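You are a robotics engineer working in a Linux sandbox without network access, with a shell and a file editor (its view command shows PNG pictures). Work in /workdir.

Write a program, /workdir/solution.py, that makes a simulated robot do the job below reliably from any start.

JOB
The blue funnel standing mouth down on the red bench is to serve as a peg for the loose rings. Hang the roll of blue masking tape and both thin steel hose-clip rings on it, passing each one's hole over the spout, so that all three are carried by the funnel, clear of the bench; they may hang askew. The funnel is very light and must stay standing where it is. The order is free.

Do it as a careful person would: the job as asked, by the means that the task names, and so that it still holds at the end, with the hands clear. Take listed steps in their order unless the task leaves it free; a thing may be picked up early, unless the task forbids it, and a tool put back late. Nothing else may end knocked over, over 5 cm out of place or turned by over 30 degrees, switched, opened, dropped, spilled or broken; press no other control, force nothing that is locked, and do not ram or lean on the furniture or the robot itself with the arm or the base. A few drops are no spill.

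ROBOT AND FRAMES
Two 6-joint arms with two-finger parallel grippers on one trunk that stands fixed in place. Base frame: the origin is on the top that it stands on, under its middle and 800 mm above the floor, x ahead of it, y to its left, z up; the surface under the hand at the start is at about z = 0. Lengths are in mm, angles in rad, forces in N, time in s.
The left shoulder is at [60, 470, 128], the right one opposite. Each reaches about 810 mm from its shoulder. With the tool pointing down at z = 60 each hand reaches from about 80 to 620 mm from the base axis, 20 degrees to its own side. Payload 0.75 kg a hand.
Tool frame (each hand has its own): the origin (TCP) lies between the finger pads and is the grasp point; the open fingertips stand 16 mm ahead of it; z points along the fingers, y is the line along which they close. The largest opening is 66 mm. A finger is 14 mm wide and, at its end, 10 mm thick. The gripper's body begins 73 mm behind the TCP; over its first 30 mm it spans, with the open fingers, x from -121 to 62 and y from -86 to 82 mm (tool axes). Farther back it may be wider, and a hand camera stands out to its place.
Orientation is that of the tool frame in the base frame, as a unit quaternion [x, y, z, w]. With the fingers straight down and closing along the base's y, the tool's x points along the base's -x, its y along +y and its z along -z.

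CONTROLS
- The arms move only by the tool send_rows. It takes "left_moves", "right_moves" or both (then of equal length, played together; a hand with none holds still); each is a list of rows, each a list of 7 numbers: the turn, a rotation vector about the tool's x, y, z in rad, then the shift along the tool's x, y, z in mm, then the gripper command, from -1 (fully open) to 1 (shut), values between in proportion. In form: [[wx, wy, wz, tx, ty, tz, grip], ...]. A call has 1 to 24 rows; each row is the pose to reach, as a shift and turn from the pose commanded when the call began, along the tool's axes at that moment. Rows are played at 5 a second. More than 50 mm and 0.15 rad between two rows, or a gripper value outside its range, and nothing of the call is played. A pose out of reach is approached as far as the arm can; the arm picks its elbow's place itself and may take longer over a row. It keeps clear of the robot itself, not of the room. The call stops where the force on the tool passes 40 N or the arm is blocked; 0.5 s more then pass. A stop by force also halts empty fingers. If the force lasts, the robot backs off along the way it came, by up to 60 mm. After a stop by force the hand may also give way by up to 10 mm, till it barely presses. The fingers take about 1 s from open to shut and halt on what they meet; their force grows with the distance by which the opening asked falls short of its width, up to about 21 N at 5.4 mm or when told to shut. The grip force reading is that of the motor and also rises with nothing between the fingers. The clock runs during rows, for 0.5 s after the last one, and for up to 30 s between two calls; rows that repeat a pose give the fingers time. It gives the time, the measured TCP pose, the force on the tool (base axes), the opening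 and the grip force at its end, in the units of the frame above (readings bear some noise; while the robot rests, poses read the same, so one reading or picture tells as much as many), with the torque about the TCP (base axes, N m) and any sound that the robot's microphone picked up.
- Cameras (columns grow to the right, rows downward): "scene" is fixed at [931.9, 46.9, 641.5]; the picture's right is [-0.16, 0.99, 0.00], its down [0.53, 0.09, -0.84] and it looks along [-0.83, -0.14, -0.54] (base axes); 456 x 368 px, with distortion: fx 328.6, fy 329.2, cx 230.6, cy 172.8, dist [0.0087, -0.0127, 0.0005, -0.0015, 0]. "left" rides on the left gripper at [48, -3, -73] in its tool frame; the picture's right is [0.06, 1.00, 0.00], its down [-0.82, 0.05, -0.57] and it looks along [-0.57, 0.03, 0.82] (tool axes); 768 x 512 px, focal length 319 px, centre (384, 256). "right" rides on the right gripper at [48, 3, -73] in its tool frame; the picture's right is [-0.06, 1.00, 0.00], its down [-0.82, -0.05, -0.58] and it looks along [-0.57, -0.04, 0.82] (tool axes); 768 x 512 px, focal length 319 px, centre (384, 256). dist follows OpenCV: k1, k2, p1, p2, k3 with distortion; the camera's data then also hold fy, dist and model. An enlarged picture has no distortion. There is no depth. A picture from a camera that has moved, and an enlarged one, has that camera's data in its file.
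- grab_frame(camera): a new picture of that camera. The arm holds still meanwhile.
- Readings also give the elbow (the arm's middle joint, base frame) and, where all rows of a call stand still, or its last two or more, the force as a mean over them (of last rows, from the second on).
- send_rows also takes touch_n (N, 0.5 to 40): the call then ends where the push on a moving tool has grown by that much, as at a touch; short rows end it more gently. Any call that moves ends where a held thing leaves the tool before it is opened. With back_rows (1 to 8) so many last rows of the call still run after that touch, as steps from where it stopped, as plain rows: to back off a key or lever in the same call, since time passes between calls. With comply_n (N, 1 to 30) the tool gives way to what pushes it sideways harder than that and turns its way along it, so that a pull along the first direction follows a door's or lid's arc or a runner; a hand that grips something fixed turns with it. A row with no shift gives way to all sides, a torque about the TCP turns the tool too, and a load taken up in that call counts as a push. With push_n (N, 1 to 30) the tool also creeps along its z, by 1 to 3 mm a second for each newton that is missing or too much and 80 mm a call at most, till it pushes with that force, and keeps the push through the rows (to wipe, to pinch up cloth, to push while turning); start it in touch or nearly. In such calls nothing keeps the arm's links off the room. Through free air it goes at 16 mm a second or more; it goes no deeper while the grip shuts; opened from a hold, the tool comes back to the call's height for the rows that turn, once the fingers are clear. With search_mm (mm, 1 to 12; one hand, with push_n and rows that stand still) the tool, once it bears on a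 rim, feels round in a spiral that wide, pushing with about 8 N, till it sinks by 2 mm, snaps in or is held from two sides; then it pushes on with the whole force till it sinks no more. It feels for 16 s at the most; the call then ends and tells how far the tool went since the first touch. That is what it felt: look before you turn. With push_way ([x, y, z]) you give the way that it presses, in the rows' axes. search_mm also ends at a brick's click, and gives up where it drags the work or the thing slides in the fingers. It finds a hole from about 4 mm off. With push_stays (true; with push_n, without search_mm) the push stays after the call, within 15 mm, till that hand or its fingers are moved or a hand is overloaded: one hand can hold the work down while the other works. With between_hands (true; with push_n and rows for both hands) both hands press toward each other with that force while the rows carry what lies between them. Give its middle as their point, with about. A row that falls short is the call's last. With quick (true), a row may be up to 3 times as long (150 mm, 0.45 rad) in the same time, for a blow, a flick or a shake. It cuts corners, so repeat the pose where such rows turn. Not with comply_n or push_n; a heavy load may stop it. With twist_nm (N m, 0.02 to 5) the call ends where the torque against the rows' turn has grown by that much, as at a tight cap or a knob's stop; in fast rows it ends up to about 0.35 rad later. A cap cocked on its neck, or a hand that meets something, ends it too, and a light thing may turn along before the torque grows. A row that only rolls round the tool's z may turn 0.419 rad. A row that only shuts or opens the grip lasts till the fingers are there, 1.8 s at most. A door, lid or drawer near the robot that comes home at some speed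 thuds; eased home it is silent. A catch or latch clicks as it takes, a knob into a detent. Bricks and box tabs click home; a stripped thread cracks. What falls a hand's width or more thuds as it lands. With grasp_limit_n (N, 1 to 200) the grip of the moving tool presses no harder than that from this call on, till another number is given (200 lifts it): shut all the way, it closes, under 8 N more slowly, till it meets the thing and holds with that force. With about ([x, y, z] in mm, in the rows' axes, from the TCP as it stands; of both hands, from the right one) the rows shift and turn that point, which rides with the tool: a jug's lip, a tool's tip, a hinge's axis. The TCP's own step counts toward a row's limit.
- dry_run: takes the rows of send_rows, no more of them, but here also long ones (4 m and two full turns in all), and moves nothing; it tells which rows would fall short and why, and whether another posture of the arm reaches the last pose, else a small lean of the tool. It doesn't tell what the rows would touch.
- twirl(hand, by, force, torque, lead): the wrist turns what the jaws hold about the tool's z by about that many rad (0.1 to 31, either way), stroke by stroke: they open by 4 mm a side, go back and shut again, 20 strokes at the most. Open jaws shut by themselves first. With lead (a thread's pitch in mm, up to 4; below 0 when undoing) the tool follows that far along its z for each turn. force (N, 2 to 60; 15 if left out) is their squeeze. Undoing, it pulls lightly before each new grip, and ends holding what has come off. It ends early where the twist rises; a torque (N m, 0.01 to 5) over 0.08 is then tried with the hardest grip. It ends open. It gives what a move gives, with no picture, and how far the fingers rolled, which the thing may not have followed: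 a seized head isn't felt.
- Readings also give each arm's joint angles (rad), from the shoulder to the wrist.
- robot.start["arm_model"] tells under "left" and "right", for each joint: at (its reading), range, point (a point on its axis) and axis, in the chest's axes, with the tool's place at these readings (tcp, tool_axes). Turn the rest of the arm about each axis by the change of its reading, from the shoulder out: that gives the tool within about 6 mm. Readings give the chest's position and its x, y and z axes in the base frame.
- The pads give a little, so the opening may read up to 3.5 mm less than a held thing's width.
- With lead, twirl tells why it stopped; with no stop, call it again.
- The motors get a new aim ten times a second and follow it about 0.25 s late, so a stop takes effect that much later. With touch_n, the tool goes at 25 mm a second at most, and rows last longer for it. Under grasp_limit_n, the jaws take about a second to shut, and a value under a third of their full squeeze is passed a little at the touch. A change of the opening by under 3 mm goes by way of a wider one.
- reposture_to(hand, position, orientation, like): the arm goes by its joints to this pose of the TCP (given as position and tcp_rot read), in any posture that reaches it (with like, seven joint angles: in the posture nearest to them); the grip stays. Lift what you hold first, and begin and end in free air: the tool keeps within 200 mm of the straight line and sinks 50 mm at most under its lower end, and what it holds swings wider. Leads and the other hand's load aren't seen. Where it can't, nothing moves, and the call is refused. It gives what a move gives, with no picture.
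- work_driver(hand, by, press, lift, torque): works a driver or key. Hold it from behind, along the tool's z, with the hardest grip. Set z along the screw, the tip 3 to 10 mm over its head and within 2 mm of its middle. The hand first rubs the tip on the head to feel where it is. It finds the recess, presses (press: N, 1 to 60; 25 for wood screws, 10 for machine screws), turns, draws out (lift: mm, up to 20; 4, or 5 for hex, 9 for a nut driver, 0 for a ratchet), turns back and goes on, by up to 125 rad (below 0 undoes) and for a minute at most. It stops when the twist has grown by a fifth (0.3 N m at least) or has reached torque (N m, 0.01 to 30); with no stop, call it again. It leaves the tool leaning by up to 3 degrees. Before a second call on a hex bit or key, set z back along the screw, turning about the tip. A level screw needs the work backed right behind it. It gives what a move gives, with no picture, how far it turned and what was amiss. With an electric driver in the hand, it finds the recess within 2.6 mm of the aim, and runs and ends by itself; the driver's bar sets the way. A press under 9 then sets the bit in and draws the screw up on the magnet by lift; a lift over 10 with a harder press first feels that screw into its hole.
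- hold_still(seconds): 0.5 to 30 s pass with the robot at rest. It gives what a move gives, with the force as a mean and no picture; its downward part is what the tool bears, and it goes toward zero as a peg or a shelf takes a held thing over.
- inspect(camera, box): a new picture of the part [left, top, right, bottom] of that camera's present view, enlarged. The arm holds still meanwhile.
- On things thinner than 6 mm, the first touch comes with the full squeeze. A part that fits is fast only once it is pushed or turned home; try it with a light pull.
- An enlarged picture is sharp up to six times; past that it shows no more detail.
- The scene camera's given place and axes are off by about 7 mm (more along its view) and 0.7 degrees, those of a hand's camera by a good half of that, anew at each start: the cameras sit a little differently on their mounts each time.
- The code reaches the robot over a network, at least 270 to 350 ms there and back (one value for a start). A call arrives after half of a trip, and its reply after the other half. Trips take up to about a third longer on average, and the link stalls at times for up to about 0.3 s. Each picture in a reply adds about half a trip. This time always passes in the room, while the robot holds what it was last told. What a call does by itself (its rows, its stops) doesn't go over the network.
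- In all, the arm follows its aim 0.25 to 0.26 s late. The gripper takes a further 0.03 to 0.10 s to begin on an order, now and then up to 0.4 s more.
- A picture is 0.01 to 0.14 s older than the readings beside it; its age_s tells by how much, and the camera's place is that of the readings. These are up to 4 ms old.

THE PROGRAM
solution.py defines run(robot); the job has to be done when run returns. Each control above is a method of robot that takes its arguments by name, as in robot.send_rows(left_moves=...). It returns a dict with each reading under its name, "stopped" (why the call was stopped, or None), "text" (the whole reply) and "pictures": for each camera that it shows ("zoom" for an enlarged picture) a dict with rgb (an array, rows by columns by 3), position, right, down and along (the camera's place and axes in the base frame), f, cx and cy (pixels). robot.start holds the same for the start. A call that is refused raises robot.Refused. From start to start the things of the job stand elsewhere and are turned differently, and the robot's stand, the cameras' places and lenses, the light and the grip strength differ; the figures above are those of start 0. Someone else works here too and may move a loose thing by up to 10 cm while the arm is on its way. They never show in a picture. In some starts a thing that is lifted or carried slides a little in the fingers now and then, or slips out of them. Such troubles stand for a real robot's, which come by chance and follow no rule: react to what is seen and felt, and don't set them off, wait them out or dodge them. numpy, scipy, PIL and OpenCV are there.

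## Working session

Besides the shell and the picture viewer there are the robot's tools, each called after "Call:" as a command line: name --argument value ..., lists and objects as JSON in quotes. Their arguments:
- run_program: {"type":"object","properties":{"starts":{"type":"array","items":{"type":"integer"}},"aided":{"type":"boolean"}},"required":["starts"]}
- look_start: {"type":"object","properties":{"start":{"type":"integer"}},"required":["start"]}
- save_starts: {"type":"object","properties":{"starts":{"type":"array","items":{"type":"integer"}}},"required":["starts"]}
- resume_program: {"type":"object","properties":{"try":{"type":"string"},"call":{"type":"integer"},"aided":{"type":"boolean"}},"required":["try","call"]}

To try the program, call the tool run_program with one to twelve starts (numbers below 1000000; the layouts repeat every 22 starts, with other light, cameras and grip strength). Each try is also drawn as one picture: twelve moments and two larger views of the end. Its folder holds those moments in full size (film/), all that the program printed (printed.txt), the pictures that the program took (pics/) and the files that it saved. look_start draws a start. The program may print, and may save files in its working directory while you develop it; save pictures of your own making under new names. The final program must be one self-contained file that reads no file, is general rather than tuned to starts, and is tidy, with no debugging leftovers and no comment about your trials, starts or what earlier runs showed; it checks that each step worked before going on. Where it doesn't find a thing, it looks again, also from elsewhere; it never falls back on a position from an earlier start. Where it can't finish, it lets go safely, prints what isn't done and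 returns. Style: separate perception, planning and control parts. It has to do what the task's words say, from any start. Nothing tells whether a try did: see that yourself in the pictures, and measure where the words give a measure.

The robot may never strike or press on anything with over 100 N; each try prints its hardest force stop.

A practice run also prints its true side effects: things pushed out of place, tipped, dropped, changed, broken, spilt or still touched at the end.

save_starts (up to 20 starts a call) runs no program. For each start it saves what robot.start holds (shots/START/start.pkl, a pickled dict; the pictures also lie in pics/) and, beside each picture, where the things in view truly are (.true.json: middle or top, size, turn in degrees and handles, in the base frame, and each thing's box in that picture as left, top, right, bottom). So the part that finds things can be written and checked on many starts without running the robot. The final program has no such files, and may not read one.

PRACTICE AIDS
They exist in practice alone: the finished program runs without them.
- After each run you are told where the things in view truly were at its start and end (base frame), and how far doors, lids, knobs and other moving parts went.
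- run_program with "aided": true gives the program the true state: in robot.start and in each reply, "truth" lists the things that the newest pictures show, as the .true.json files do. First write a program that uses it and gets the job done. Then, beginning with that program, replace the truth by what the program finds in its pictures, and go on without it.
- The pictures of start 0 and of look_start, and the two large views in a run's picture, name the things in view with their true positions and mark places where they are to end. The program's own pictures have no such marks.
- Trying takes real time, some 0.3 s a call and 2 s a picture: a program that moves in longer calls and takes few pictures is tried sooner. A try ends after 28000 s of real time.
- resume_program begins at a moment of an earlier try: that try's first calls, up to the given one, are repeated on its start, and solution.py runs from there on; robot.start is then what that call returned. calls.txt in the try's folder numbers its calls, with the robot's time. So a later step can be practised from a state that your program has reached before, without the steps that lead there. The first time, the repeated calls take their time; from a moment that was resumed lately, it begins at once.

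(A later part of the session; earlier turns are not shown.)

```bash
cd /workdir; awk '/< survey/,0' runs/014_start0/log.txt | cut -c1-140 | head -175
```

```text
< survey  cpu 17.8
> pick roll of tape 
> choose_grasp roll of tape 
< choose_grasp yaw -1.01 pitch 0.00 side 1 cpu 1.1
  #14 rows l n=13 d=[207.6  74.   47.4] t=45.6 p=[226.6 204.2 135.9] w=66.0 F=[ 2. -2.  7.] 
     err [-2.  -0.1  1.9] [-0.6  0.1 -0.2]
  #15 look 6 
  #16 look 7 zoom
     fit tape s=0.85 at [263.9 236.9  -1.3] tilt [-0.7  3. ] | in tool [  9.1  49.4 136.4] [2.4 0.8]
> choose_grasp roll of tape 
< choose_grasp yaw -1.00 pitch 0.00 side 1 cpu 1.1
  #18 rows l n=3 d=[0. 0. 0.] t=50.0 p=[226.1 205.  134.1] w=46.0 F=[-1.  2.  3.] 
  #19 rows l n=3 d=[18.4  6.4 -5.4] t=51.5 p=[223.  222.8 134.1] w=46.0 F=[  6. -12.   2.] 
     err [0.1 0.5 0.1] [ 0.2 -0.3 -0.1]
  #20 look 8 zoom
     fit tape s=0.81 at [265.1 237.4  -0. ] tilt [-1.   2.9] | in tool [ -3.2  44.8 133.8] [0.1 0.1]
  #21 rows l n=8 d=[ 1.8 -1.2 70. ] t=54.7 p=[223.3 219.   72.5] w=46.0 F=[ 1. -3.  7.] 
     err [-0.4 -0.1  3.3] [-0.4 -0.   0.4]
  #22 look 9 zoom
     fit tape s=0.74 at [264.9 241.2  -0.9] tilt [-1.2  2.7] | in tool [ 0.5 47.7 72.5] [-0.3 -0.3]
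  #23 rows l n=4 d=[ 0.8  3.2 26.6] t=57.1 p=[224.9 219.2  45.8] w=46.0 F=[ 2. -3.  7.] 
     err [0.3 1.  0.4] [-0.4 -0.1 -0.5]
  #24 look 10 zoom
     fit tape s=0.69 at [264.8 242.6  -0.8] tilt [-1.2  2.8] | in tool [ 1.7 46.6 46.1] [-0.4  0.1]
  #25 rows l n=4 d=[ 0.8 -0.2 22.6] t=59.5 p=[226.4 219.3  24. ] w=46.0 F=[ 2. -3.  6.] 
     err [0.8 1.9 0.4] [ 0.5 -0.2 -0.2]
  #26 rows l n=2 d=[-1.2 -1.7  0.4] t=60.8 p=[226.7 217.6  21.9] w=46.0 F=[ 3. -2.  7.] 
     err [ 1.1  0.2 -1.7] [ 0.2 -0.2  0.3]
  #27 rows l n=2 d=[-1.  -1.2 -9.5] t=62.0 p=[223.8 217.8  22.9] w=46.0 F=[ 6. -9. -6.] 
     err [-1.8  0.4 -0.7] [ 0.   0.2 -0.1]
  #28 look 11 zoom
     fit tape s=0.52 at [264.6 244.4  -0.6] tilt [-1.3  2.3] | in tool [ 2.  48.7 22.9] [-0.2 -0.4]
  #29 rows l n=3 d=[0. 0. 0.] t=64.5 p=[223.3 218.1  22.9] w=17.7 F=[ 7. -9.  1.] 
      truth masking tape [269. 247.  13.] t0
  #30 rows l n=7 d=[ -4.1   1.  -38. ] t=66.8 p=[223.1 221.7  56.3] w=17.7 F=[ -0.   2. -11.] 
      truth masking tape [269. 251.  46.] t0
     err [ 0.3  1.9 -1.6] [ 0.1 -0.1 -0.1]
  #31 look 12 zoom
     fit tape s=0.39 at [263.3 245.2  32.9] tilt [-1.4  2.3] | in tool [-0.3 46.7 23.1] [-0.  -0.5]
< pick  cpu 3.7
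> hang 
  #32 rows l n=18 d=[ -59.2 -134.7 -116.6] t=72.3 p=[137.8 100.6 189.8] w=17.7 F=[0. 0. 2.] 
      truth masking tape [197. 111. 192.] t12
     err [-1.7 -1.7 -0.2] [-0.  -0.5 -0. ]
  #33 look 13 zoom
     fit tape s=0.36 at [188.  104.1 175. ] tilt [-10.7  -1. ] | in tool [-0.3 46.7 23.1] [-0.1 -0.5]
  #34 look 14 zoom
     fit spout s=0.81 at [207.4 102.3 121. ] tilt [0.2 0.5] | in tool [-3.8 56.1 79.4] [ 0.6 10.5]
  #35 rows l n=7 d=[-3.4 13.9 46.5] t=76.1 p=[160.2 100.2 147.1] w=17.8 F=[ 1. -2.  6.] 
      truth masking tape [218. 109. 147.] t11
     err [ 0.4  1.5 -1. ] [ 0.2  0.2 -0.1]
  #36 look 15 zoom
     fit tape s=0.35 at [210.5 103.  130.9] tilt [-9.9 -1.1] | in tool [-1.1 46.6 24. ] [-0.  -0.4]
  #37 look 16 zoom
     fit spout s=0.82 at [209.1 104.1 120.7] tilt [0.1 0.5] | in tool [-0.1 43.6 33.6] [0.8 9.8]
  #38 rows l n=6 d=[ 1.2 -2.9 34.7] t=79.6 p=[164.5 102.1 113.5] w=17.8 F=[ 1. -3.  6.] 
      truth masking tape [222. 111. 114.] t11
     err [3.2 0.8 1.8] [ 0.2 -0.2  0.2]
  #39 rows l n=2 d=[-0.5 -3.5  1.2] t=80.8 p=[163.3 101.7 109.8] w=17.8 F=[ 1. -5.  5.] 
      truth masking tape [221. 111. 110.] t11
     err [ 2.   0.4 -1.9] [-0.1 -0.   0.2]
  #40 look 17 zoom
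     fit tape s=0.36 at [213.5 104.7  94.1] tilt [-10.3  -0.9] | in tool [-1.  46.6 24.1] [-0.1 -0.4]
  #41 look 18 zoom
     fit spout s=0.40 at [209.8 105.9 120.8] tilt [0.1 0.3] | in tool [ 0.3 47.7 -3.1] [ 0.2 10. ]
  #42 rows l n=6 d=[ 0.1 -6.7 36.5] t=84.3 p=[162.5 100.9  73.6] w=17.8 F=[ 2. -3.  5.] 
      truth masking tape [220. 109.  74.] t11
     err [ 1.1 -0.3  0.9] [ 0.1 -0.3 -0.2]
  #43 look 19 zoom
     fit tape s=0.34 at [212.9 103.8  58.1] tilt [-10.4  -1.3] | in tool [-0.9 46.5 24. ] [-0.3 -0.3]
  #44 look 20 zoom
  #45 rows l n=6 d=[ 0.7 -5.4 22.7] t=87.6 p=[159.4  99.5  55.1] w=17.8 F=[-2. -4. 13.] 
      truth masking tape [217. 107.  55.] t11
     err [-2.  -1.7  4.4] [-0.7 -0.4 -0.1]
  #46 rows l n=2 d=[1.6 1.4 4.6] t=88.9 p=[158.   99.5  52.5] w=17.8 F=[-4. -4. 15.] 
      truth masking tape [216. 107.  52.] t11
     err [-3.4 -1.7  1.8] [-0.6  0.2 -0.3]
  #47 rows l n=2 d=[2.9 4.6 2.3] t=90.1 p=[163.5 102.3  49.3] w=17.8 F=[-4.  2.  8.] 
      truth funnel [229. 105.  63.] t0
      truth masking tape [221. 110.  50.] t11
     err [ 2.1  1.1 -1.4] [ 0.2 -0.4 -0.2]
  #48 look 21 
  #49 rows l n=3 d=[0. 0. 0.] t=92.3 p=[164.1 103.7  47.6] w=29.4 F=[-3.  2.  8.] 
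      truth funnel [236. 106.  63.] t0
      truth masking tape [227. 112.  47.] t11
  #50 look 22 
  #51 rows l n=6 d=[ -7.   1. -42.] t=94.9 p=[160.3 103.7  70.1] w=29.6 F=[ 0.  3. -9.] 
     err [ 0.1  0.9 -2.1] [0.2 0.3 0.3]
  #52 rows l n=10 d=[  0.2  -0.6 -85.3] t=97.7 p=[144.3 101.6 154. ] w=29.6 F=[ 1. -1. -9.] 
     err [-1.5  0.4  0.2] [-0.1 -0.1  0.1]
  #53 rows l n=3 d=[0. 0. 0.] t=99.6 p=[144.2 101.2 155.2] w=65.5 F=[ 1. -4. -5.] 
  #54 look 23 
  #55 look 24 zoom
< hang  cpu 2.8
> pick hose clip 
> choose_grasp hose clip 
< choose_grasp yaw -2.17 pitch 0.40 side 0 cpu 0.3
  #57 rows l n=17 d=[-139.1    2.9   50.9] t=105.6 p=[168.  -40.5 123.4] w=65.5 F=[ 2. -4.  7.] 
     err [ 2.  -1.   2.4] [-0.1 -0.2 -0. ]
  #58 look 25 
  #59 look 26 zoom
     fit clip s=0.94 at [139.5 -68.3   0.4] tilt [2.2 1.5] | in tool [ 11.3  -8.9 127.5] [-19.8   1.4]
> choose_grasp hose clip 
< choose_grasp yaw -2.17 pitch 0.40 side 0 cpu 0.2
  #61 rows l n=3 d=[ 10.7  -4.1 -14.9] t=109.5 p=[170.5 -24.4 113.8] w=65.5 F=[  7. -20.   1.] 
     err [-3.1  1.  -3.8] [ 0.4  0.2 -0. ]
  #62 look 27 zoom
     fit clip s=0.96 at [141.6 -67.3   1.1] tilt [2.  1.4] | in tool [  0.6   2.8 123.9] [-22.2  -0.4]
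  #63 rows l n=8 d=[ 1.   4.4 72.3] t=114.2 p=[159.2 -47.8  62.7] w=65.5 F=[-3. 14.  1.] 
     err [ 1.1 -0.3  3.2] [-0.6  0.3  0.1]
  #64 look 28 zoom
     fit clip s=0.94 at [141.3 -64.4  -0.9] tilt [1.9 1.3] | in tool [ 6.  -5.1 67.5] [-22.9   0.3]
  #65 rows l n=4 d=[ 1.6 -3.2 26.8] t=117.6 p=[156.9 -58.2  58.8] w=63.9 F=[-2. 24. 17.] 
     err [ 6.9 -4.3 21. ] [-2.1 -0.3  1. ]
  #66 rows l n=4 d=[13.3 -9.2 19.9] t=119.3 p=[156.6 -60.2  57.6] w=63.4 F=[ 5.  9. 35.] 
     err [ 6.6 -6.3 19.8] [-2.5 -1.2  0.5]
  #67 rows l n=4 d=[ 10.6 -10.6  16.6] t=120.7 p=[155.8 -59.3  58.7] w=65.6 F=[-0.  4.  2.] stopped in row 3 (left hand): the force on the t
    TEXT []
PRINT the left arm stopped in row 3 (left hand): the force on the tool passed its limit at 43 N (the readings are from after the stop); the 
  #68 look 29 
  #69 rows l n=7 d=[ -9.4   2.6 -86.3] t=123.6 p=[170.7 -36.1 125. ] w=65.6 F=[-1.  1. -9.] 
     err [-1.5 -3.1  4. ] [-0.5 -0.1  0.3]
  #70 rows l n=7 d=[-35.7   4.9 -69.7] t=125.8 p=[171.9 -36.4 204.4] w=65.6 F=[-1.  0. -8.] 
     err [ 1.2 -0.3  4.4] [-0.7 -0.2  0.3]
> pick hose clip 
> choose_grasp hose clip 
< choose_grasp yaw -2.77 pitch -0.20 side 0 cpu 0.6
  #72 rows l n=19 d=[ 186.7 -286.3  -13.5] t=131.4 p=[ 34.9 262.  128.9] w=65.6 F=[-2. -1.  8.] 
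     err [-0.5 -1.4  3. ] [-1.  -0.1  0.2]
  #73 look 30 
  #74 look 31 zoom
     fit clip s=0.91 at [ 43.6 285.6  -5.6] tilt [-2.   1.8] | in tool [-10.3 -21.9 134.3] [10.  -1.3]
> choose_grasp hose clip 
< choose_grasp yaw -2.71 pitch -0.20 side 0 cpu 0.4
  #76 rows l n=4 d=[-15.1 -27.4   0.1] t=135.8 p=[ 12.2 280.  119.7] w=65.6 F=[ -3. -12.   0.] 
     err [ 1.2 -2.3 -0.7] [-0.6 -0.1  0.3]
  #77 look 32 zoom
     fit clip s=0.96 at [ 41.9 289.1  -6.5] tilt [0.9 0.9] | in tool [  2.1  -2.8 129.2] [13.6  2.8]
  #78 rows l n=8 d=[ 4.1  1.5 68.8] t=139.9 p=[ 30.  283.1  58.8] w=65.6 F=[-2. -1.  8.] 
     err [-2.3 -2.9  2.3] [-1.  0.  0.]
  #79 look 33 zoom
     fit clip s=0.98 at [ 46.2 289.7  -5.2] tilt [-3.1  2.5] | in tool [ 5.6 -1.  65.5] [ 8.1 -2.1]
  #80 rows l n=4 d=[ 1.  -2.8 24.5] t=143.4 p=[ 34.6 287.8  34. ] w=65.6 F=[-1. -2.  8.] 
     err [ 1.2 -1.9  0.2] [-0.9 -0.1  0.5]
  #81 look 34 zoom
     fit clip s=0.96 at [ 46.5 292.   -6. ] tilt [-2.3  2.2] | in tool [ 2.6 -2.  41.3] [12.   1.6]
  #82 rows l n=4 d=[ 0.3 -1.6 22.9] t=146.7 p=[ 37.2 288.   17.1] w=65.6 F=[-3. -2.  9.] 
    TEXT ["left hand out of reach, approached as far as the arm can: row 3 (row 3: the arm would meet the robot's body; short by 5.0 mm and 
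     err [-3.5 -3.6  5.3] [-0.6 -0.  -0. ]
  #83 rows l n=2 d=[ 3.5 -2.3  5.9] t=147.7 p=[ 37.4 288.3  16.9] w=65.6 F=[-3. -1.  7.] 
    TEXT ["left hand out of reach, approached as far as the arm can: row 1 (row 1: the arm would meet the robot's body; short by 7.0 mm and 
     err [-3.3 -3.3  5.1] [-0.6 -0.   0.1]
  #84 rows l n=2 d=[ 4.8 -4.2  5.3] t=148.7 p=[ 37.5 288.5  16.7] w=65.6 F=[-2. -1.  7.] 
    TEXT ["left hand out of reach, approached as far as the arm can: row 1 (row 1: the arm would meet the robot's body; short by 8.0 mm and 
     err [-3.2 -3.1  4.9] [-0.6 -0.   0.1]
  #85 look 35 zoom
     fit clip s=0.94 at [ 47.6 292.2  -5.5] tilt [-2.5  2.3] | in tool [ 5.1 -1.  23.7] [11.2  0.6]
  #86 rows l n=2 d=[ 1.9 -1.   2. ] t=151.8 p=[ 38.  289.4  15.7] w=65.6 F=[-1. -2.  4.] 
     err [-4.4 -1.8  3.3] [-0.3  0.1  0.1]
  #87 rows l n=2 d=[1.9 1.5 1.1] t=152.8 p=[ 38.1 289.6  15.5] w=65.6 F=[1. 1. 2.] 
    TEXT ["left hand out of reach, approached as far as the arm can: row 1 (row 1: the arm would meet the robot's body; short by 3.0 mm and 
     err [-4.3 -1.6  3.1] [-0.3  0.1  0.1]
  #88 rows l n=2 d=[0.8 0.1 1.1] t=154.1 p=[ 38.2 289.8  15.4] w=65.6 F=[1. 0. 3.] 
     err [-4.2 -1.4  3. ] [-0.3  0.1  0.1]
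  #89 rows l n=3 d=[0. 0. 0.] t=155.9 p=[ 38.2 290.2  15.3] w=40.1 F=[1. 3. 5.] 
  #90 rows l n=7 d=[-13.8  11.2 -63.1] t=158.1 p=[ 19.  276.1  67.2] w=40.1 F=[  1.  -0. -11.] 
      truth hose clip [139. -53.   6.] t0 [ 48. 282.  58.] t4
     err [-11.5 -12.7  17.8] [-3.4  0.6 -0.6]
  #91 look 36 zoom
     fit clip s=0.69 at [ 28.2 277.1  45.6] tilt [0.  6.1] | in tool [ 4.1  0.  22.9] [13.1  0.8]
< pick  cpu 7.5
> hang 
  #92 rows l n=24 d=[123.  246.3 -97.8] t=165.2 p=[206.6 104.9 218.4] w=39.9 F=[ 2. -6.  7.] 
      truth hose clip [139. -53.   6.] t0 [215. 126. 207.] t6
  #93 rows l n=1 d=[0. 0. 0.] t=166.3 p=[206.7 105.2 217.8] w=39.9 F=[ 2. -5.  7.] 
```

```bash
cd /workdir/dev; python3 show.py 014_start0 12,14,16,18,21,22,23,24,25,28,29,35
```

```text
(no output)
```

View /workdir/m0.png

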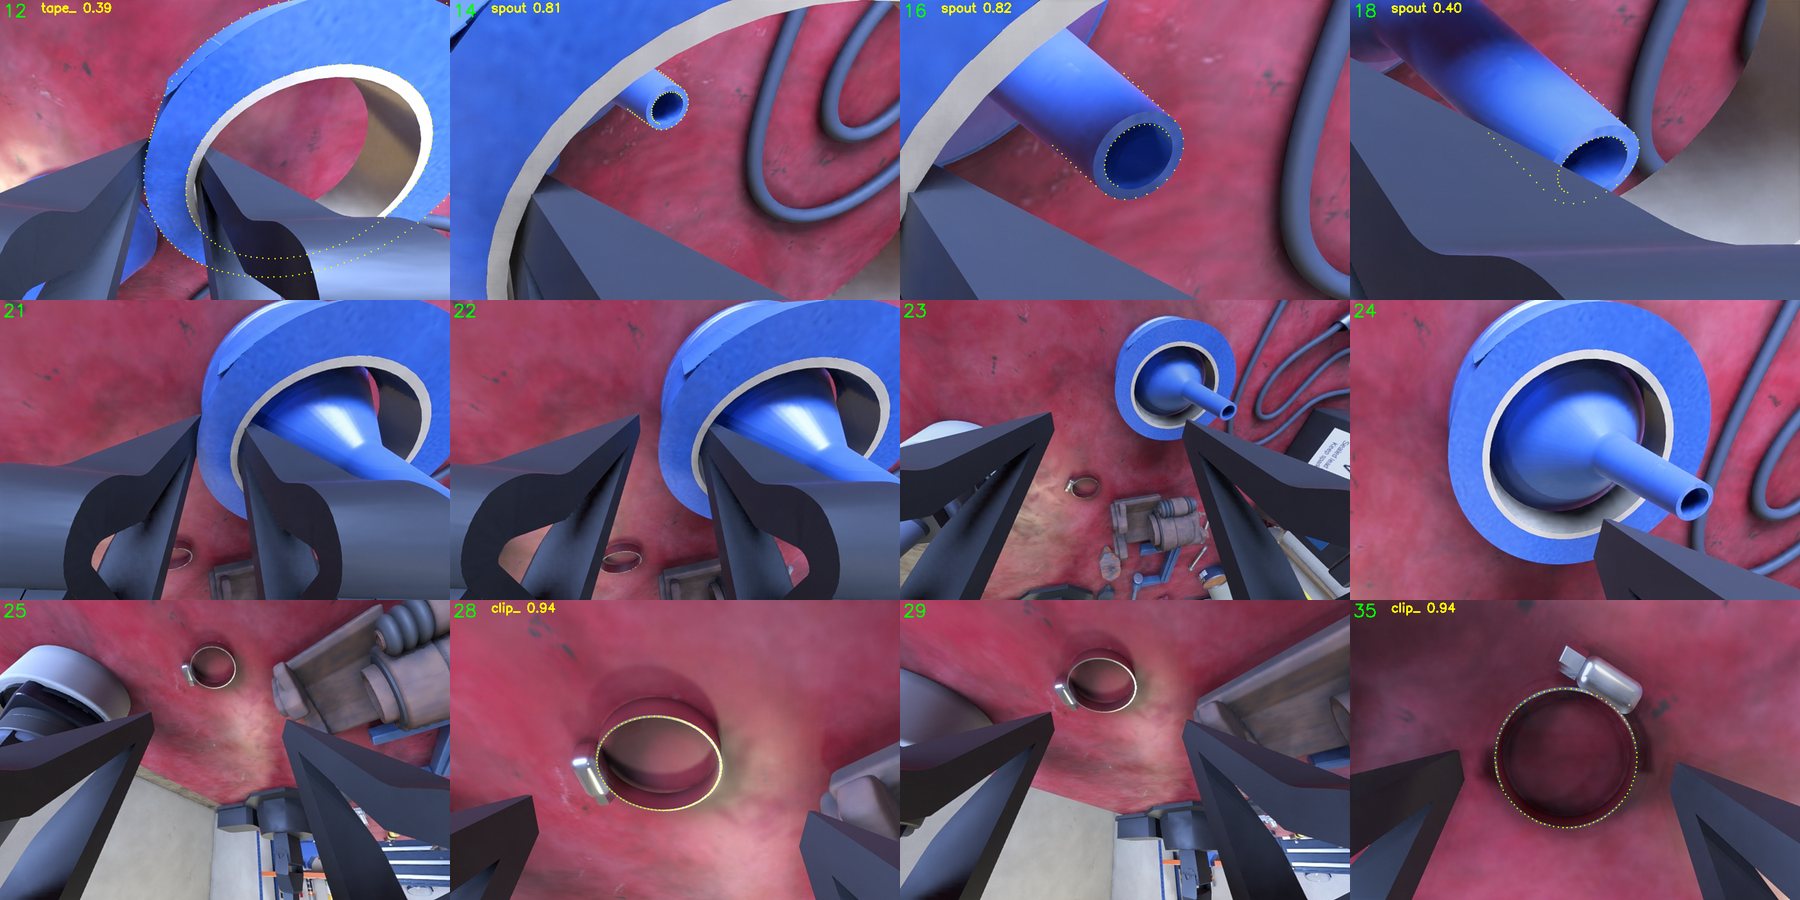

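```bash
cd /workdir/dev && wc -l parts/*.py hook.py && cat parts/10_basics.py parts/20_perception.py
```

```text
  108 parts/10_basics.py
  342 parts/20_perception.py
   85 parts/25_finding.py
  268 parts/30_planning.py
  106 parts/40_control.py
  172 parts/50_job.py
   80 hook.py
 1161 total
"""Hangs a roll of tape and two hose clips on the spout of an upturned funnel.

The file has five parts: geometry, perception, planning, control and the job.
Lengths are in mm and angles in rad, in the base frame unless said otherwise.
"""
from dataclasses import dataclass, replace
from itertools import product
from operator import itemgetter
from typing import Callable

import cv2
import numpy as np
from scipy.optimize import least_squares
from scipy.spatial.transform import Rotation

# =============================================================================
# Geometry
# =============================================================================

UP = np.array([0.0, 0.0, 1.0])
FLAT = np.array([1.0, 1.0, 0.0])
TOOL_DOWN = np.diag([-1.0, 1.0, -1.0])
MAX_OPENING = 66.0
FINGERTIP = 16.0                     # how far the fingertips stand ahead of the TCP

# Round things are given as (radius, height) profiles, from the foot up.
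FUNNEL = ((57.5, 0.0), (57.5, 6.0), (8.3, 71.5), (6.0, 125.0))
SPOUT_TOP = 125.0
SPOUT_BORE = 4.4
TAPE_OUTER, TAPE_CORE, TAPE_INNER, TAPE_HEIGHT = 56.0, 40.8, 38.0, 25.0
CLIP_RADIUS, CLIP_HEIGHT = 20.4, 12.0    # radius: middle of the band's bright top edge
HOUSING_RADIUS = 25.0                    # from a clip's middle to that of its screw housing


def unit(vector):
    return vector / np.linalg.norm(vector, axis=-1, keepdims=True)


def turn(rotvec):
    return Rotation.from_rotvec(rotvec).as_matrix()


def rotvec_of(matrix):
    return Rotation.from_matrix(matrix).as_rotvec()


def wrap(angle):
    return (angle + np.pi) % (2 * np.pi) - np.pi


def heading(angle):
    """Level unit vector(s) at this angle from the base's x."""
    return np.stack([np.cos(angle), np.sin(angle), np.zeros_like(angle)], -1)


def bearing(vector):
    return float(np.arctan2(vector[1], vector[0]))


def level_distance(a, b):
    return float(np.hypot(a[0] - b[0], a[1] - b[1]))


def angle_between(a, b):
    return float(np.arccos(np.clip(unit(a) @ unit(b), -1.0, 1.0)))


def turn_between(a, b):
    """The smallest rotation that takes direction a to direction b."""
    normal = np.cross(a, b)
    size = np.linalg.norm(normal)
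    return turn(normal / size * np.arctan2(size, a @ b)) if size > 1e-9 else np.eye(3)


def seat_height(radius):
    """The height at which a level ring with a hole of this radius rests on the funnel."""
    return float(np.interp(radius, [FUNNEL[2][0], FUNNEL[1][0]], [FUNNEL[2][1], FUNNEL[1][1]]))


@dataclass(frozen=True)
class Pose:
    """A place and an orientation; the columns of axes are the frame's x, y and z."""
    place: np.ndarray
    axes: np.ndarray

    def to_base(self, points):
        return self.place + np.asarray(points) @ self.axes.T

    def to_local(self, points):
        return (np.asarray(points) - self.place) @ self.axes

    def shifted(self, shift):
        return Pose(self.place + shift, self.axes)

    def __matmul__(self, other):
        return Pose(self.to_base(other.place), self.axes @ other.axes)

    def inverse(self):
        return Pose(-self.place @ self.axes, self.axes.T)


def upright(place):
    return Pose(np.asarray(place, float), np.eye(3))


def tool_axes(yaw, pitch=0.0, roll=0.0):
    """Fingers down with the camera facing along yaw; a positive pitch swings them that way."""
    return turn([0, 0, yaw]) @ turn([0, -pitch, 0]) @ turn([roll, 0, 0]) @ TOOL_DOWN


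# =============================================================================
# Perception
# =============================================================================

# Edges of a finger as its own hand's camera sees them: (x, y beyond the pad, z) in the tool frame.
FINGER_OUTLINE = np.array([[17.3, 22.0, -30.0], [8.3, 0.9, 16.0], [8.3, 0.0, 16.0],
                           [-1.7, 0.0, 16.0], [-26.5, 7.0, -52.0]])


class View:
    """A picture, its camera, and the colour channels that the things stand out in."""

    def __init__(self, picture):
        axes = [unit(np.asarray(picture[name], float)) for name in ("right", "down", "along")]
        self.camera = Pose(np.asarray(picture["position"], float), np.column_stack(axes))
        self.focal = np.array([picture["f"], picture.get("fy", picture["f"])], float)
        self.middle = np.array([picture["cx"], picture["cy"]], float) - 0.5
        self.size = np.array(picture["rgb"].shape[1::-1])
        rgb = picture["rgb"].astype(np.float32)
        red, green, blue = cv2.split(rgb)
        self.channels = {"blue": (blue - red) / (blue + red + 30),
                         "red": (red - green) / (red + green + 20),
                         "paint": (red - green) / 100,
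                         "light": np.log(green + 15),
                         "pale": np.log((rgb.min(2) + 15) / (rgb.max(2) + 15)),
                         "free": np.ones_like(green)}

    def project(self, points):
        local = self.camera.to_local(points)
        return local[..., :2] / np.maximum(local[..., 2:], 1e-3) * self.focal + self.middle

    def scale_at(self, point):
        """Pixels per mm at this point."""
        return self.focal[0] / max(self.camera.to_local(point)[2], 1.0)

    def sample(self, channel, pixels):
        """Values at a 2-D array of pixels; NaN outside the picture and behind the fingers."""
        columns, rows = np.moveaxis(np.clip(pixels, -1e4, 1e4).astype(np.float32), -1, 0)
        values, free = (cv2.remap(self.channels[name], columns, rows, cv2.INTER_LINEAR)
                        for name in (channel, "free"))
        return np.where(free > 0.99, values, np.nan)

    def shows(self, points):
        return np.isfinite(self.sample("free", self.project(np.atleast_2d(points))[None])[0])

    def mask_fingers(self, tool, opening):
        """Marks the wedge that each finger covers as unseen."""
        for side in (-1, 1):
            corners = self.project(finger_outline(tool, opening, side))
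            reach = 20.0 * self.focal[0]
            wedge = np.vstack([corners[1:4], corners[1] + reach * unit(corners[0] - corners[1]),
                               corners[3] + reach * unit(corners[4] - corners[3])])
            hull = cv2.convexHull(wedge.round().astype(np.int32))
            cv2.fillConvexPoly(self.channels["free"], hull, 0.0)
            cv2.polylines(self.channels["free"], [hull], True, 0.0, int(self.focal[0] / 45) + 1)

    def bench_point(self):
        """Where the part of the picture that no finger covers meets the bench."""
        ray = self.camera.axes @ [0.0, -0.3, 1.0]
        return self.camera.place - ray * self.camera.place[2] / min(ray[2], -0.3)

    def box_around(self, point, half_width):
        """The part of the picture, in its own proportions, that holds this much round a point."""
        half = np.minimum(half_width * self.scale_at(point) * self.size / self.size[1], self.size / 2)
        middle = np.clip(self.project(point), half, self.size - half)
        return [int(v) for v in (*(middle - half), *(middle + half))]


def finger_outline(tool, opening, side):
    return tool.to_base((FINGER_OUTLINE + [0, opening / 2, 0]) * [1, side, 1])


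@dataclass
class Sighting:
    """A round thing as fitted to a picture: its pose has the middle of its foot as origin."""
    pose: Pose
    support: float                   # share of its outline that the picture confirms
    housing: np.ndarray = None       # clips: the way from the middle to the screw housing

    @property
    def place(self):
        return self.pose.place

    @property
    def axis(self):
        return self.pose.axes[:, 2]


# ---- finding things on the bench --------------------------------------------

def plane_grid(middle, half_width, step):
    offsets = np.arange(-half_width, half_width + step / 2, step)
    x, y = np.meshgrid(middle[0] + offsets, middle[1] + offsets)
    return np.dstack([x, y, np.zeros_like(x)])


def annulus_mean(values, inner, outer):
    """Mean of the known values over an annulus round each cell, and the share that is known."""
    span = np.arange(-int(outer), int(outer) + 1)
    radius = np.hypot(*np.meshgrid(span, span))
    kernel = ((radius >= inner) & (radius <= outer)).astype(np.float32)
    known, total = (cv2.filter2D(image.astype(np.float32), -1, kernel / kernel.sum(),
                                 borderType=cv2.BORDER_CONSTANT)
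                    for image in (np.isfinite(values), np.nan_to_num(values)))
    return total / np.maximum(known, 0.05), known


def peaks(score, grid, least, apart, count):
    """The places of the highest scores, no two closer than apart."""
    score, found = score.copy(), []
    while len(found) < count and score.max() >= least:
        place = grid[np.unravel_index(score.argmax(), score.shape)]
        found.append(place)
        score[np.linalg.norm(grid - place, axis=-1) < apart] = -np.inf
    return found


# Annuli (inner radius, outer radius, height) that are blue (+) or not blue (-), with weights.
TAPE_PATTERN = ((43, 54, 25, 1.0), (0, 34, 25, -0.7), (62, 70, 25, -0.3))
FUNNEL_PATTERN = ((40, 54, 6, 0.5), (0, 30, 36, 0.5), (64, 76, 3, -0.8))


def blue_candidates(view, pattern, middle, half_width, step=2.5):
    grid = plane_grid(middle, half_width + 80, step)
    score = np.zeros(grid.shape[:2])
    for inner, outer, height, weight in pattern:
        blue = np.clip(view.sample("blue", view.project(grid + height * UP)) / 0.12 - 0.3, 0, 1)
        mean, known = annulus_mean(blue, inner / step, outer / step)
        score += np.where(known > 0.35, weight * mean, -1.0)
    return peaks(score, grid, 0.45, 50, 4)


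def moved(image, shift):
    """The image as sampled this many cells (x, y) away from each cell."""
    return np.roll(image, -np.round(shift[1::-1]).astype(int), (0, 1))


def clip_candidates(view, middle, half_width):
    """Places at the height of middle where a thin light or pale line runs round a clip-sized circle."""
    step = float(np.clip(1 / view.scale_at(middle), 0.35, 0.7))
    grid = plane_grid(middle, half_width + 25, step) + middle[2] * UP
    pixels = view.project(grid + CLIP_HEIGHT * UP)
    images = [cv2.GaussianBlur(view.sample(name, pixels), (0, 0), 0.7) for name in ("light", "pale")]
    gap = max(1.1, 1.5 / view.scale_at(middle)) / step
    score = np.zeros_like(images[0])
    ways = heading(np.arange(16) * np.pi / 16)
    for way in ways:
        ridge = np.fmax(*(image - np.maximum(moved(image, gap * way), moved(image, -gap * way))
                          for image in images))
        ridge = np.minimum(np.fmax(ridge / 0.25 - 0.1, 0), 1)
        ridge = cv2.dilate(ridge, np.ones((int(1.5 / step) // 2 * 2 + 1,) * 2, np.uint8))
        score += moved(ridge, CLIP_RADIUS / step * way) + moved(ridge, -CLIP_RADIUS / step * way)
    return peaks(score / (2 * len(ways)), grid, 0.17, 15, 5)


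# ---- fitting outlines -------------------------------------------------------

@dataclass
class Outline:
    """Points of a model's outline with their tangents, and how the outline shows."""
    points: np.ndarray
    tangents: np.ndarray
    rises: dict                      # per channel, the least change going outward; signed
    ridge: bool = False              # a thin line rather than a step


def circle(radius, height, angles):
    return radius * heading(angles) + height * UP, heading(angles + np.pi / 2)


def silhouette(profile, eye, spacing=3.0):
    """Points and tangents of a round solid's outline as seen from eye, in the solid's frame."""
    rim = [(0.0, profile[0][1]), *profile, (0.0, profile[-1][1])]
    distance, toward = np.hypot(eye[0], eye[1]) + 1e-6, bearing(eye)

    def faces_eye(a, b, angles):
        return ((b[1] - a[1]) * (distance * np.cos(angles - toward) - a[0])
                > (b[0] - a[0]) * (eye[2] - a[1]))

    pieces = []
    for below, corner, above in zip(rim, rim[1:], rim[2:]):
        angles = np.linspace(0, 2 * np.pi, max(16, int(2 * np.pi * corner[0] / spacing)), endpoint=False)
        angles = angles[faces_eye(below, corner, angles) != faces_eye(corner, above, angles)]
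        pieces.append(circle(*corner, angles))
    for (r0, z0), (r1, z1) in zip(profile, profile[1:]):
        cosine = (r0 + (r1 - r0) / (z1 - z0) * (eye[2] - z0)) / distance
        for sign in (-1, 1) if abs(cosine) < 1 else ():
            way = heading(toward + sign * np.arccos(cosine))
            foot, top = r0 * way + z0 * UP, r1 * way + z1 * UP
            shares = np.linspace(0, 1, int(np.linalg.norm(top - foot) / spacing) + 2)[1:-1, None]
            pieces.append((foot + shares * (top - foot), np.tile(unit(top - foot), (len(shares), 1))))
    return [np.vstack(part) for part in zip(*pieces)]


def full_turn(count):
    return np.linspace(0, 2 * np.pi, count, endpoint=False)


def funnel_silhouette(eye):
    """The part of the funnel's outline that does not have the funnel itself behind it."""
    points, tangents = silhouette(FUNNEL, eye, spacing=1.5)
    rim_radius, rim_height = FUNNEL[1]
    behind = eye + (points - eye) * (eye[2] - rim_height) / (eye[2] - points[:, 2:])
    clear = (np.hypot(behind[:, 0], behind[:, 1]) > rim_radius - 0.1) | (points[:, 2] <= rim_height)
    return points[clear], tangents[clear]


def bore_outline(eye):
    """The edge of the spout's bore; seen aslant, its far side is lit and has no clear edge."""
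    angles = full_turn(40)
    if angle_between(eye - SPOUT_TOP * UP, UP) > 0.2:
        angles = angles[np.cos(angles - bearing(eye)) > -0.35]
    return Outline(*circle(SPOUT_BORE, SPOUT_TOP, angles), {"light": 0.15})


def funnel_outlines(eye):
    points, tangents = funnel_silhouette(eye)
    return [Outline(points[::2], tangents[::2], {"blue": -0.15}), bore_outline(eye)]


def spout_outlines(eye):
    points, tangents = funnel_silhouette(eye)
    upper = points[:, 2] > SPOUT_TOP - 15
    return [bore_outline(eye), Outline(points[upper], tangents[upper], {"blue": -0.15})]


def tape_outlines(eye):
    return [Outline(*silhouette(((TAPE_OUTER, 0.0), (TAPE_OUTER, TAPE_HEIGHT)), eye), {"blue": -0.15}),
            Outline(*circle(TAPE_CORE, TAPE_HEIGHT, full_turn(90)), {"blue": 0.06})]


def clip_outlines(eye):
    return [Outline(*circle(CLIP_RADIUS, CLIP_HEIGHT, full_turn(90)), {"pale": 0.06, "light": 0.15}, ridge=True)]


def edge_response(profiles, rise, ridge=False, gap=4):
    """How much each position along each profile looks like an edge or a line; 1 is just enough."""
    before, after = (np.pad(part, pad, constant_values=np.nan) for part, pad in
                     ((profiles[:, :-gap], ((0, 0), (gap, 0))), (profiles[:, gap:], ((0, 0), (0, gap)))))
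    return (profiles - np.maximum(before, after) if ridge else after - before) / rise


def best_offsets(response, offsets):
    """Per row: the offset in the middle of the strongest response near zero, and that response."""
    response = np.nan_to_num(response, nan=-1.0)
    nearness = 1 - 0.4 * (offsets / offsets[-1]) ** 2
    best = (response * nearness).argmax(1)
    strength = response[np.arange(len(best)), best]
    weights = np.clip(response - 0.6 * strength[:, None], 0, None)
    weights *= np.abs(np.arange(len(offsets)) - best[:, None]) <= 6
    return (weights @ offsets) / np.maximum(weights.sum(1), 1e-6), strength


def match_outlines(view, pose, outlines, reach):
    """Searches reach mm to either side of the outlines; gives the model points, the normals
    and the pixels of what was found, and how many points were looked for in all."""
    matches, total = [], 0
    for outline in (outline for outline in outlines if len(outline.points)):
        points = pose.to_base(outline.points)
        scale = view.scale_at(points.mean(0))
        pixels = view.project(points)
        along = unit(view.project(pose.to_base(outline.points + 0.1 * outline.tangents)) - pixels)
        normals = along[:, ::-1] * [1, -1]
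        inward = view.project(pose.to_base(outline.points * UP)) - pixels
        normals *= -np.sign((normals * inward).sum(1))[:, None]
        width = max(1.5, (0.9 if outline.ridge else 0.4) * scale)
        steps = int(4 * reach * scale / width) + 5
        offsets = np.arange(-steps, steps + 1) * width / 4
        probes = pixels[:, None] + offsets[:, None] * normals[:, None]
        lanes = [probes + side * width / 2 * along[:, None] for side in (-1, 0, 1)]
        responses = [edge_response(np.mean([view.sample(name, lane) for lane in lanes], 0), rise, outline.ridge)
                     for name, rise in outline.rises.items()]
        shift, strength = best_offsets(np.max(responses, 0), offsets)
        found = strength > 1
        matches.append((outline.points[found], normals[found], (pixels + shift[:, None] * normals)[found]))
        total += len(points)
    return (*(np.vstack(part) for part in zip(*matches)), total)


def fit_outlines(view, outlines_from, guess, reaches, spread, tilt_spread, tolerance=0.35):
    """Fits a round model to the picture. The guess is trusted to within spread (mm, along its
    axes) and tilt_spread; each pass searches the next of reaches to either side of the outline."""
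    pivot = outlines_from(guess.to_local(view.camera.place))[0].points.mean(0) * UP
    scale = view.scale_at(guess.to_base(pivot))
    tolerance = max(tolerance * scale, 0.6)
    prior = np.r_[np.broadcast_to(spread, 3), tilt_spread, tilt_spread]

    def posed(change):
        rotation = turn([change[3], change[4], 0.0])
        return guess @ Pose(change[:3] + pivot - rotation @ pivot, rotation)

    def misfit(change):
        return ((view.project(posed(change).to_base(points)) - targets) * normals).sum(1)

    def residuals(change, width):
        error = misfit(change) / width
        return np.r_[np.sign(error) * np.sqrt(np.log1p(error ** 2)), change / prior]

    change = np.zeros(5)
    for reach in reaches:
        pose = posed(change)
        outlines = outlines_from(pose.to_local(view.camera.place))
        points, normals, targets, total = match_outlines(view, pose, outlines, reach)
        if len(points) < 8:
            return Sighting(pose, 0.0)
        width = max(tolerance / 2, reach * scale / 6)
        change = least_squares(residuals, change, args=(width,), x_scale=[1, 1, 1, 0.02, 0.02], max_nfev=25).x
    return Sighting(posed(change), float((np.abs(misfit(change)) < tolerance).sum() / total))


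def mount_error(views, tool, opening):
    """How far a hand's camera sits from its given place (tool frame), from pictures of the
    open fingers over different parts of the bench; None if the fingers do not stand out."""
    view = views[0]
    paint = np.max([other.channels["paint"] for other in views], 0)
    view.channels["fingers"] = np.clip(paint, 0.1, 0.7)
    points, tangents = [], []
    for side in (-1, 1):
        corners = finger_outline(tool, opening, side)
        for start, end, share, count in ((1, 0, 0.45, 20), (2, 3, 0.9, 10), (3, 4, 0.4, 20)):
            run = corners[end] - corners[start]
            points.append(corners[start] + np.linspace(0.08, share, count)[:, None] * run)
            tangents.append(np.tile(unit(run) * side * (1 if start > end else -1), (count, 1)))
    points, tangents = np.vstack(points), np.vstack(tangents)

    def misfit(shift):
        return ((view.project(points - shift) - targets) * normals).sum(1)

    shift = np.zeros(3)
    for reach in (35, 12, 5):
        pixels = view.project(points - shift)
        normals = unit(view.project(points - shift + 0.1 * tangents) - pixels)[:, ::-1] * [1, -1]
        offsets = np.arange(-reach, reach + 0.1, 0.5)
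        probes = (pixels[:, None] + offsets[:, None] * normals[:, None]).astype(np.float32)
        profiles = cv2.remap(view.channels["fingers"], probes[..., 0], probes[..., 1], cv2.INTER_LINEAR)
        moves, strength = best_offsets(edge_response(profiles, 0.15), offsets)
        targets = pixels + moves[:, None] * normals
        shift = least_squares(lambda s: misfit(s) * (strength > 1), shift, loss="cauchy", f_scale=reach / 6).x
    agreed = (np.abs(misfit(shift)) < 1.5) & (strength > 1)
    return shift @ tool.axes if agreed.mean() > 0.7 else None
```

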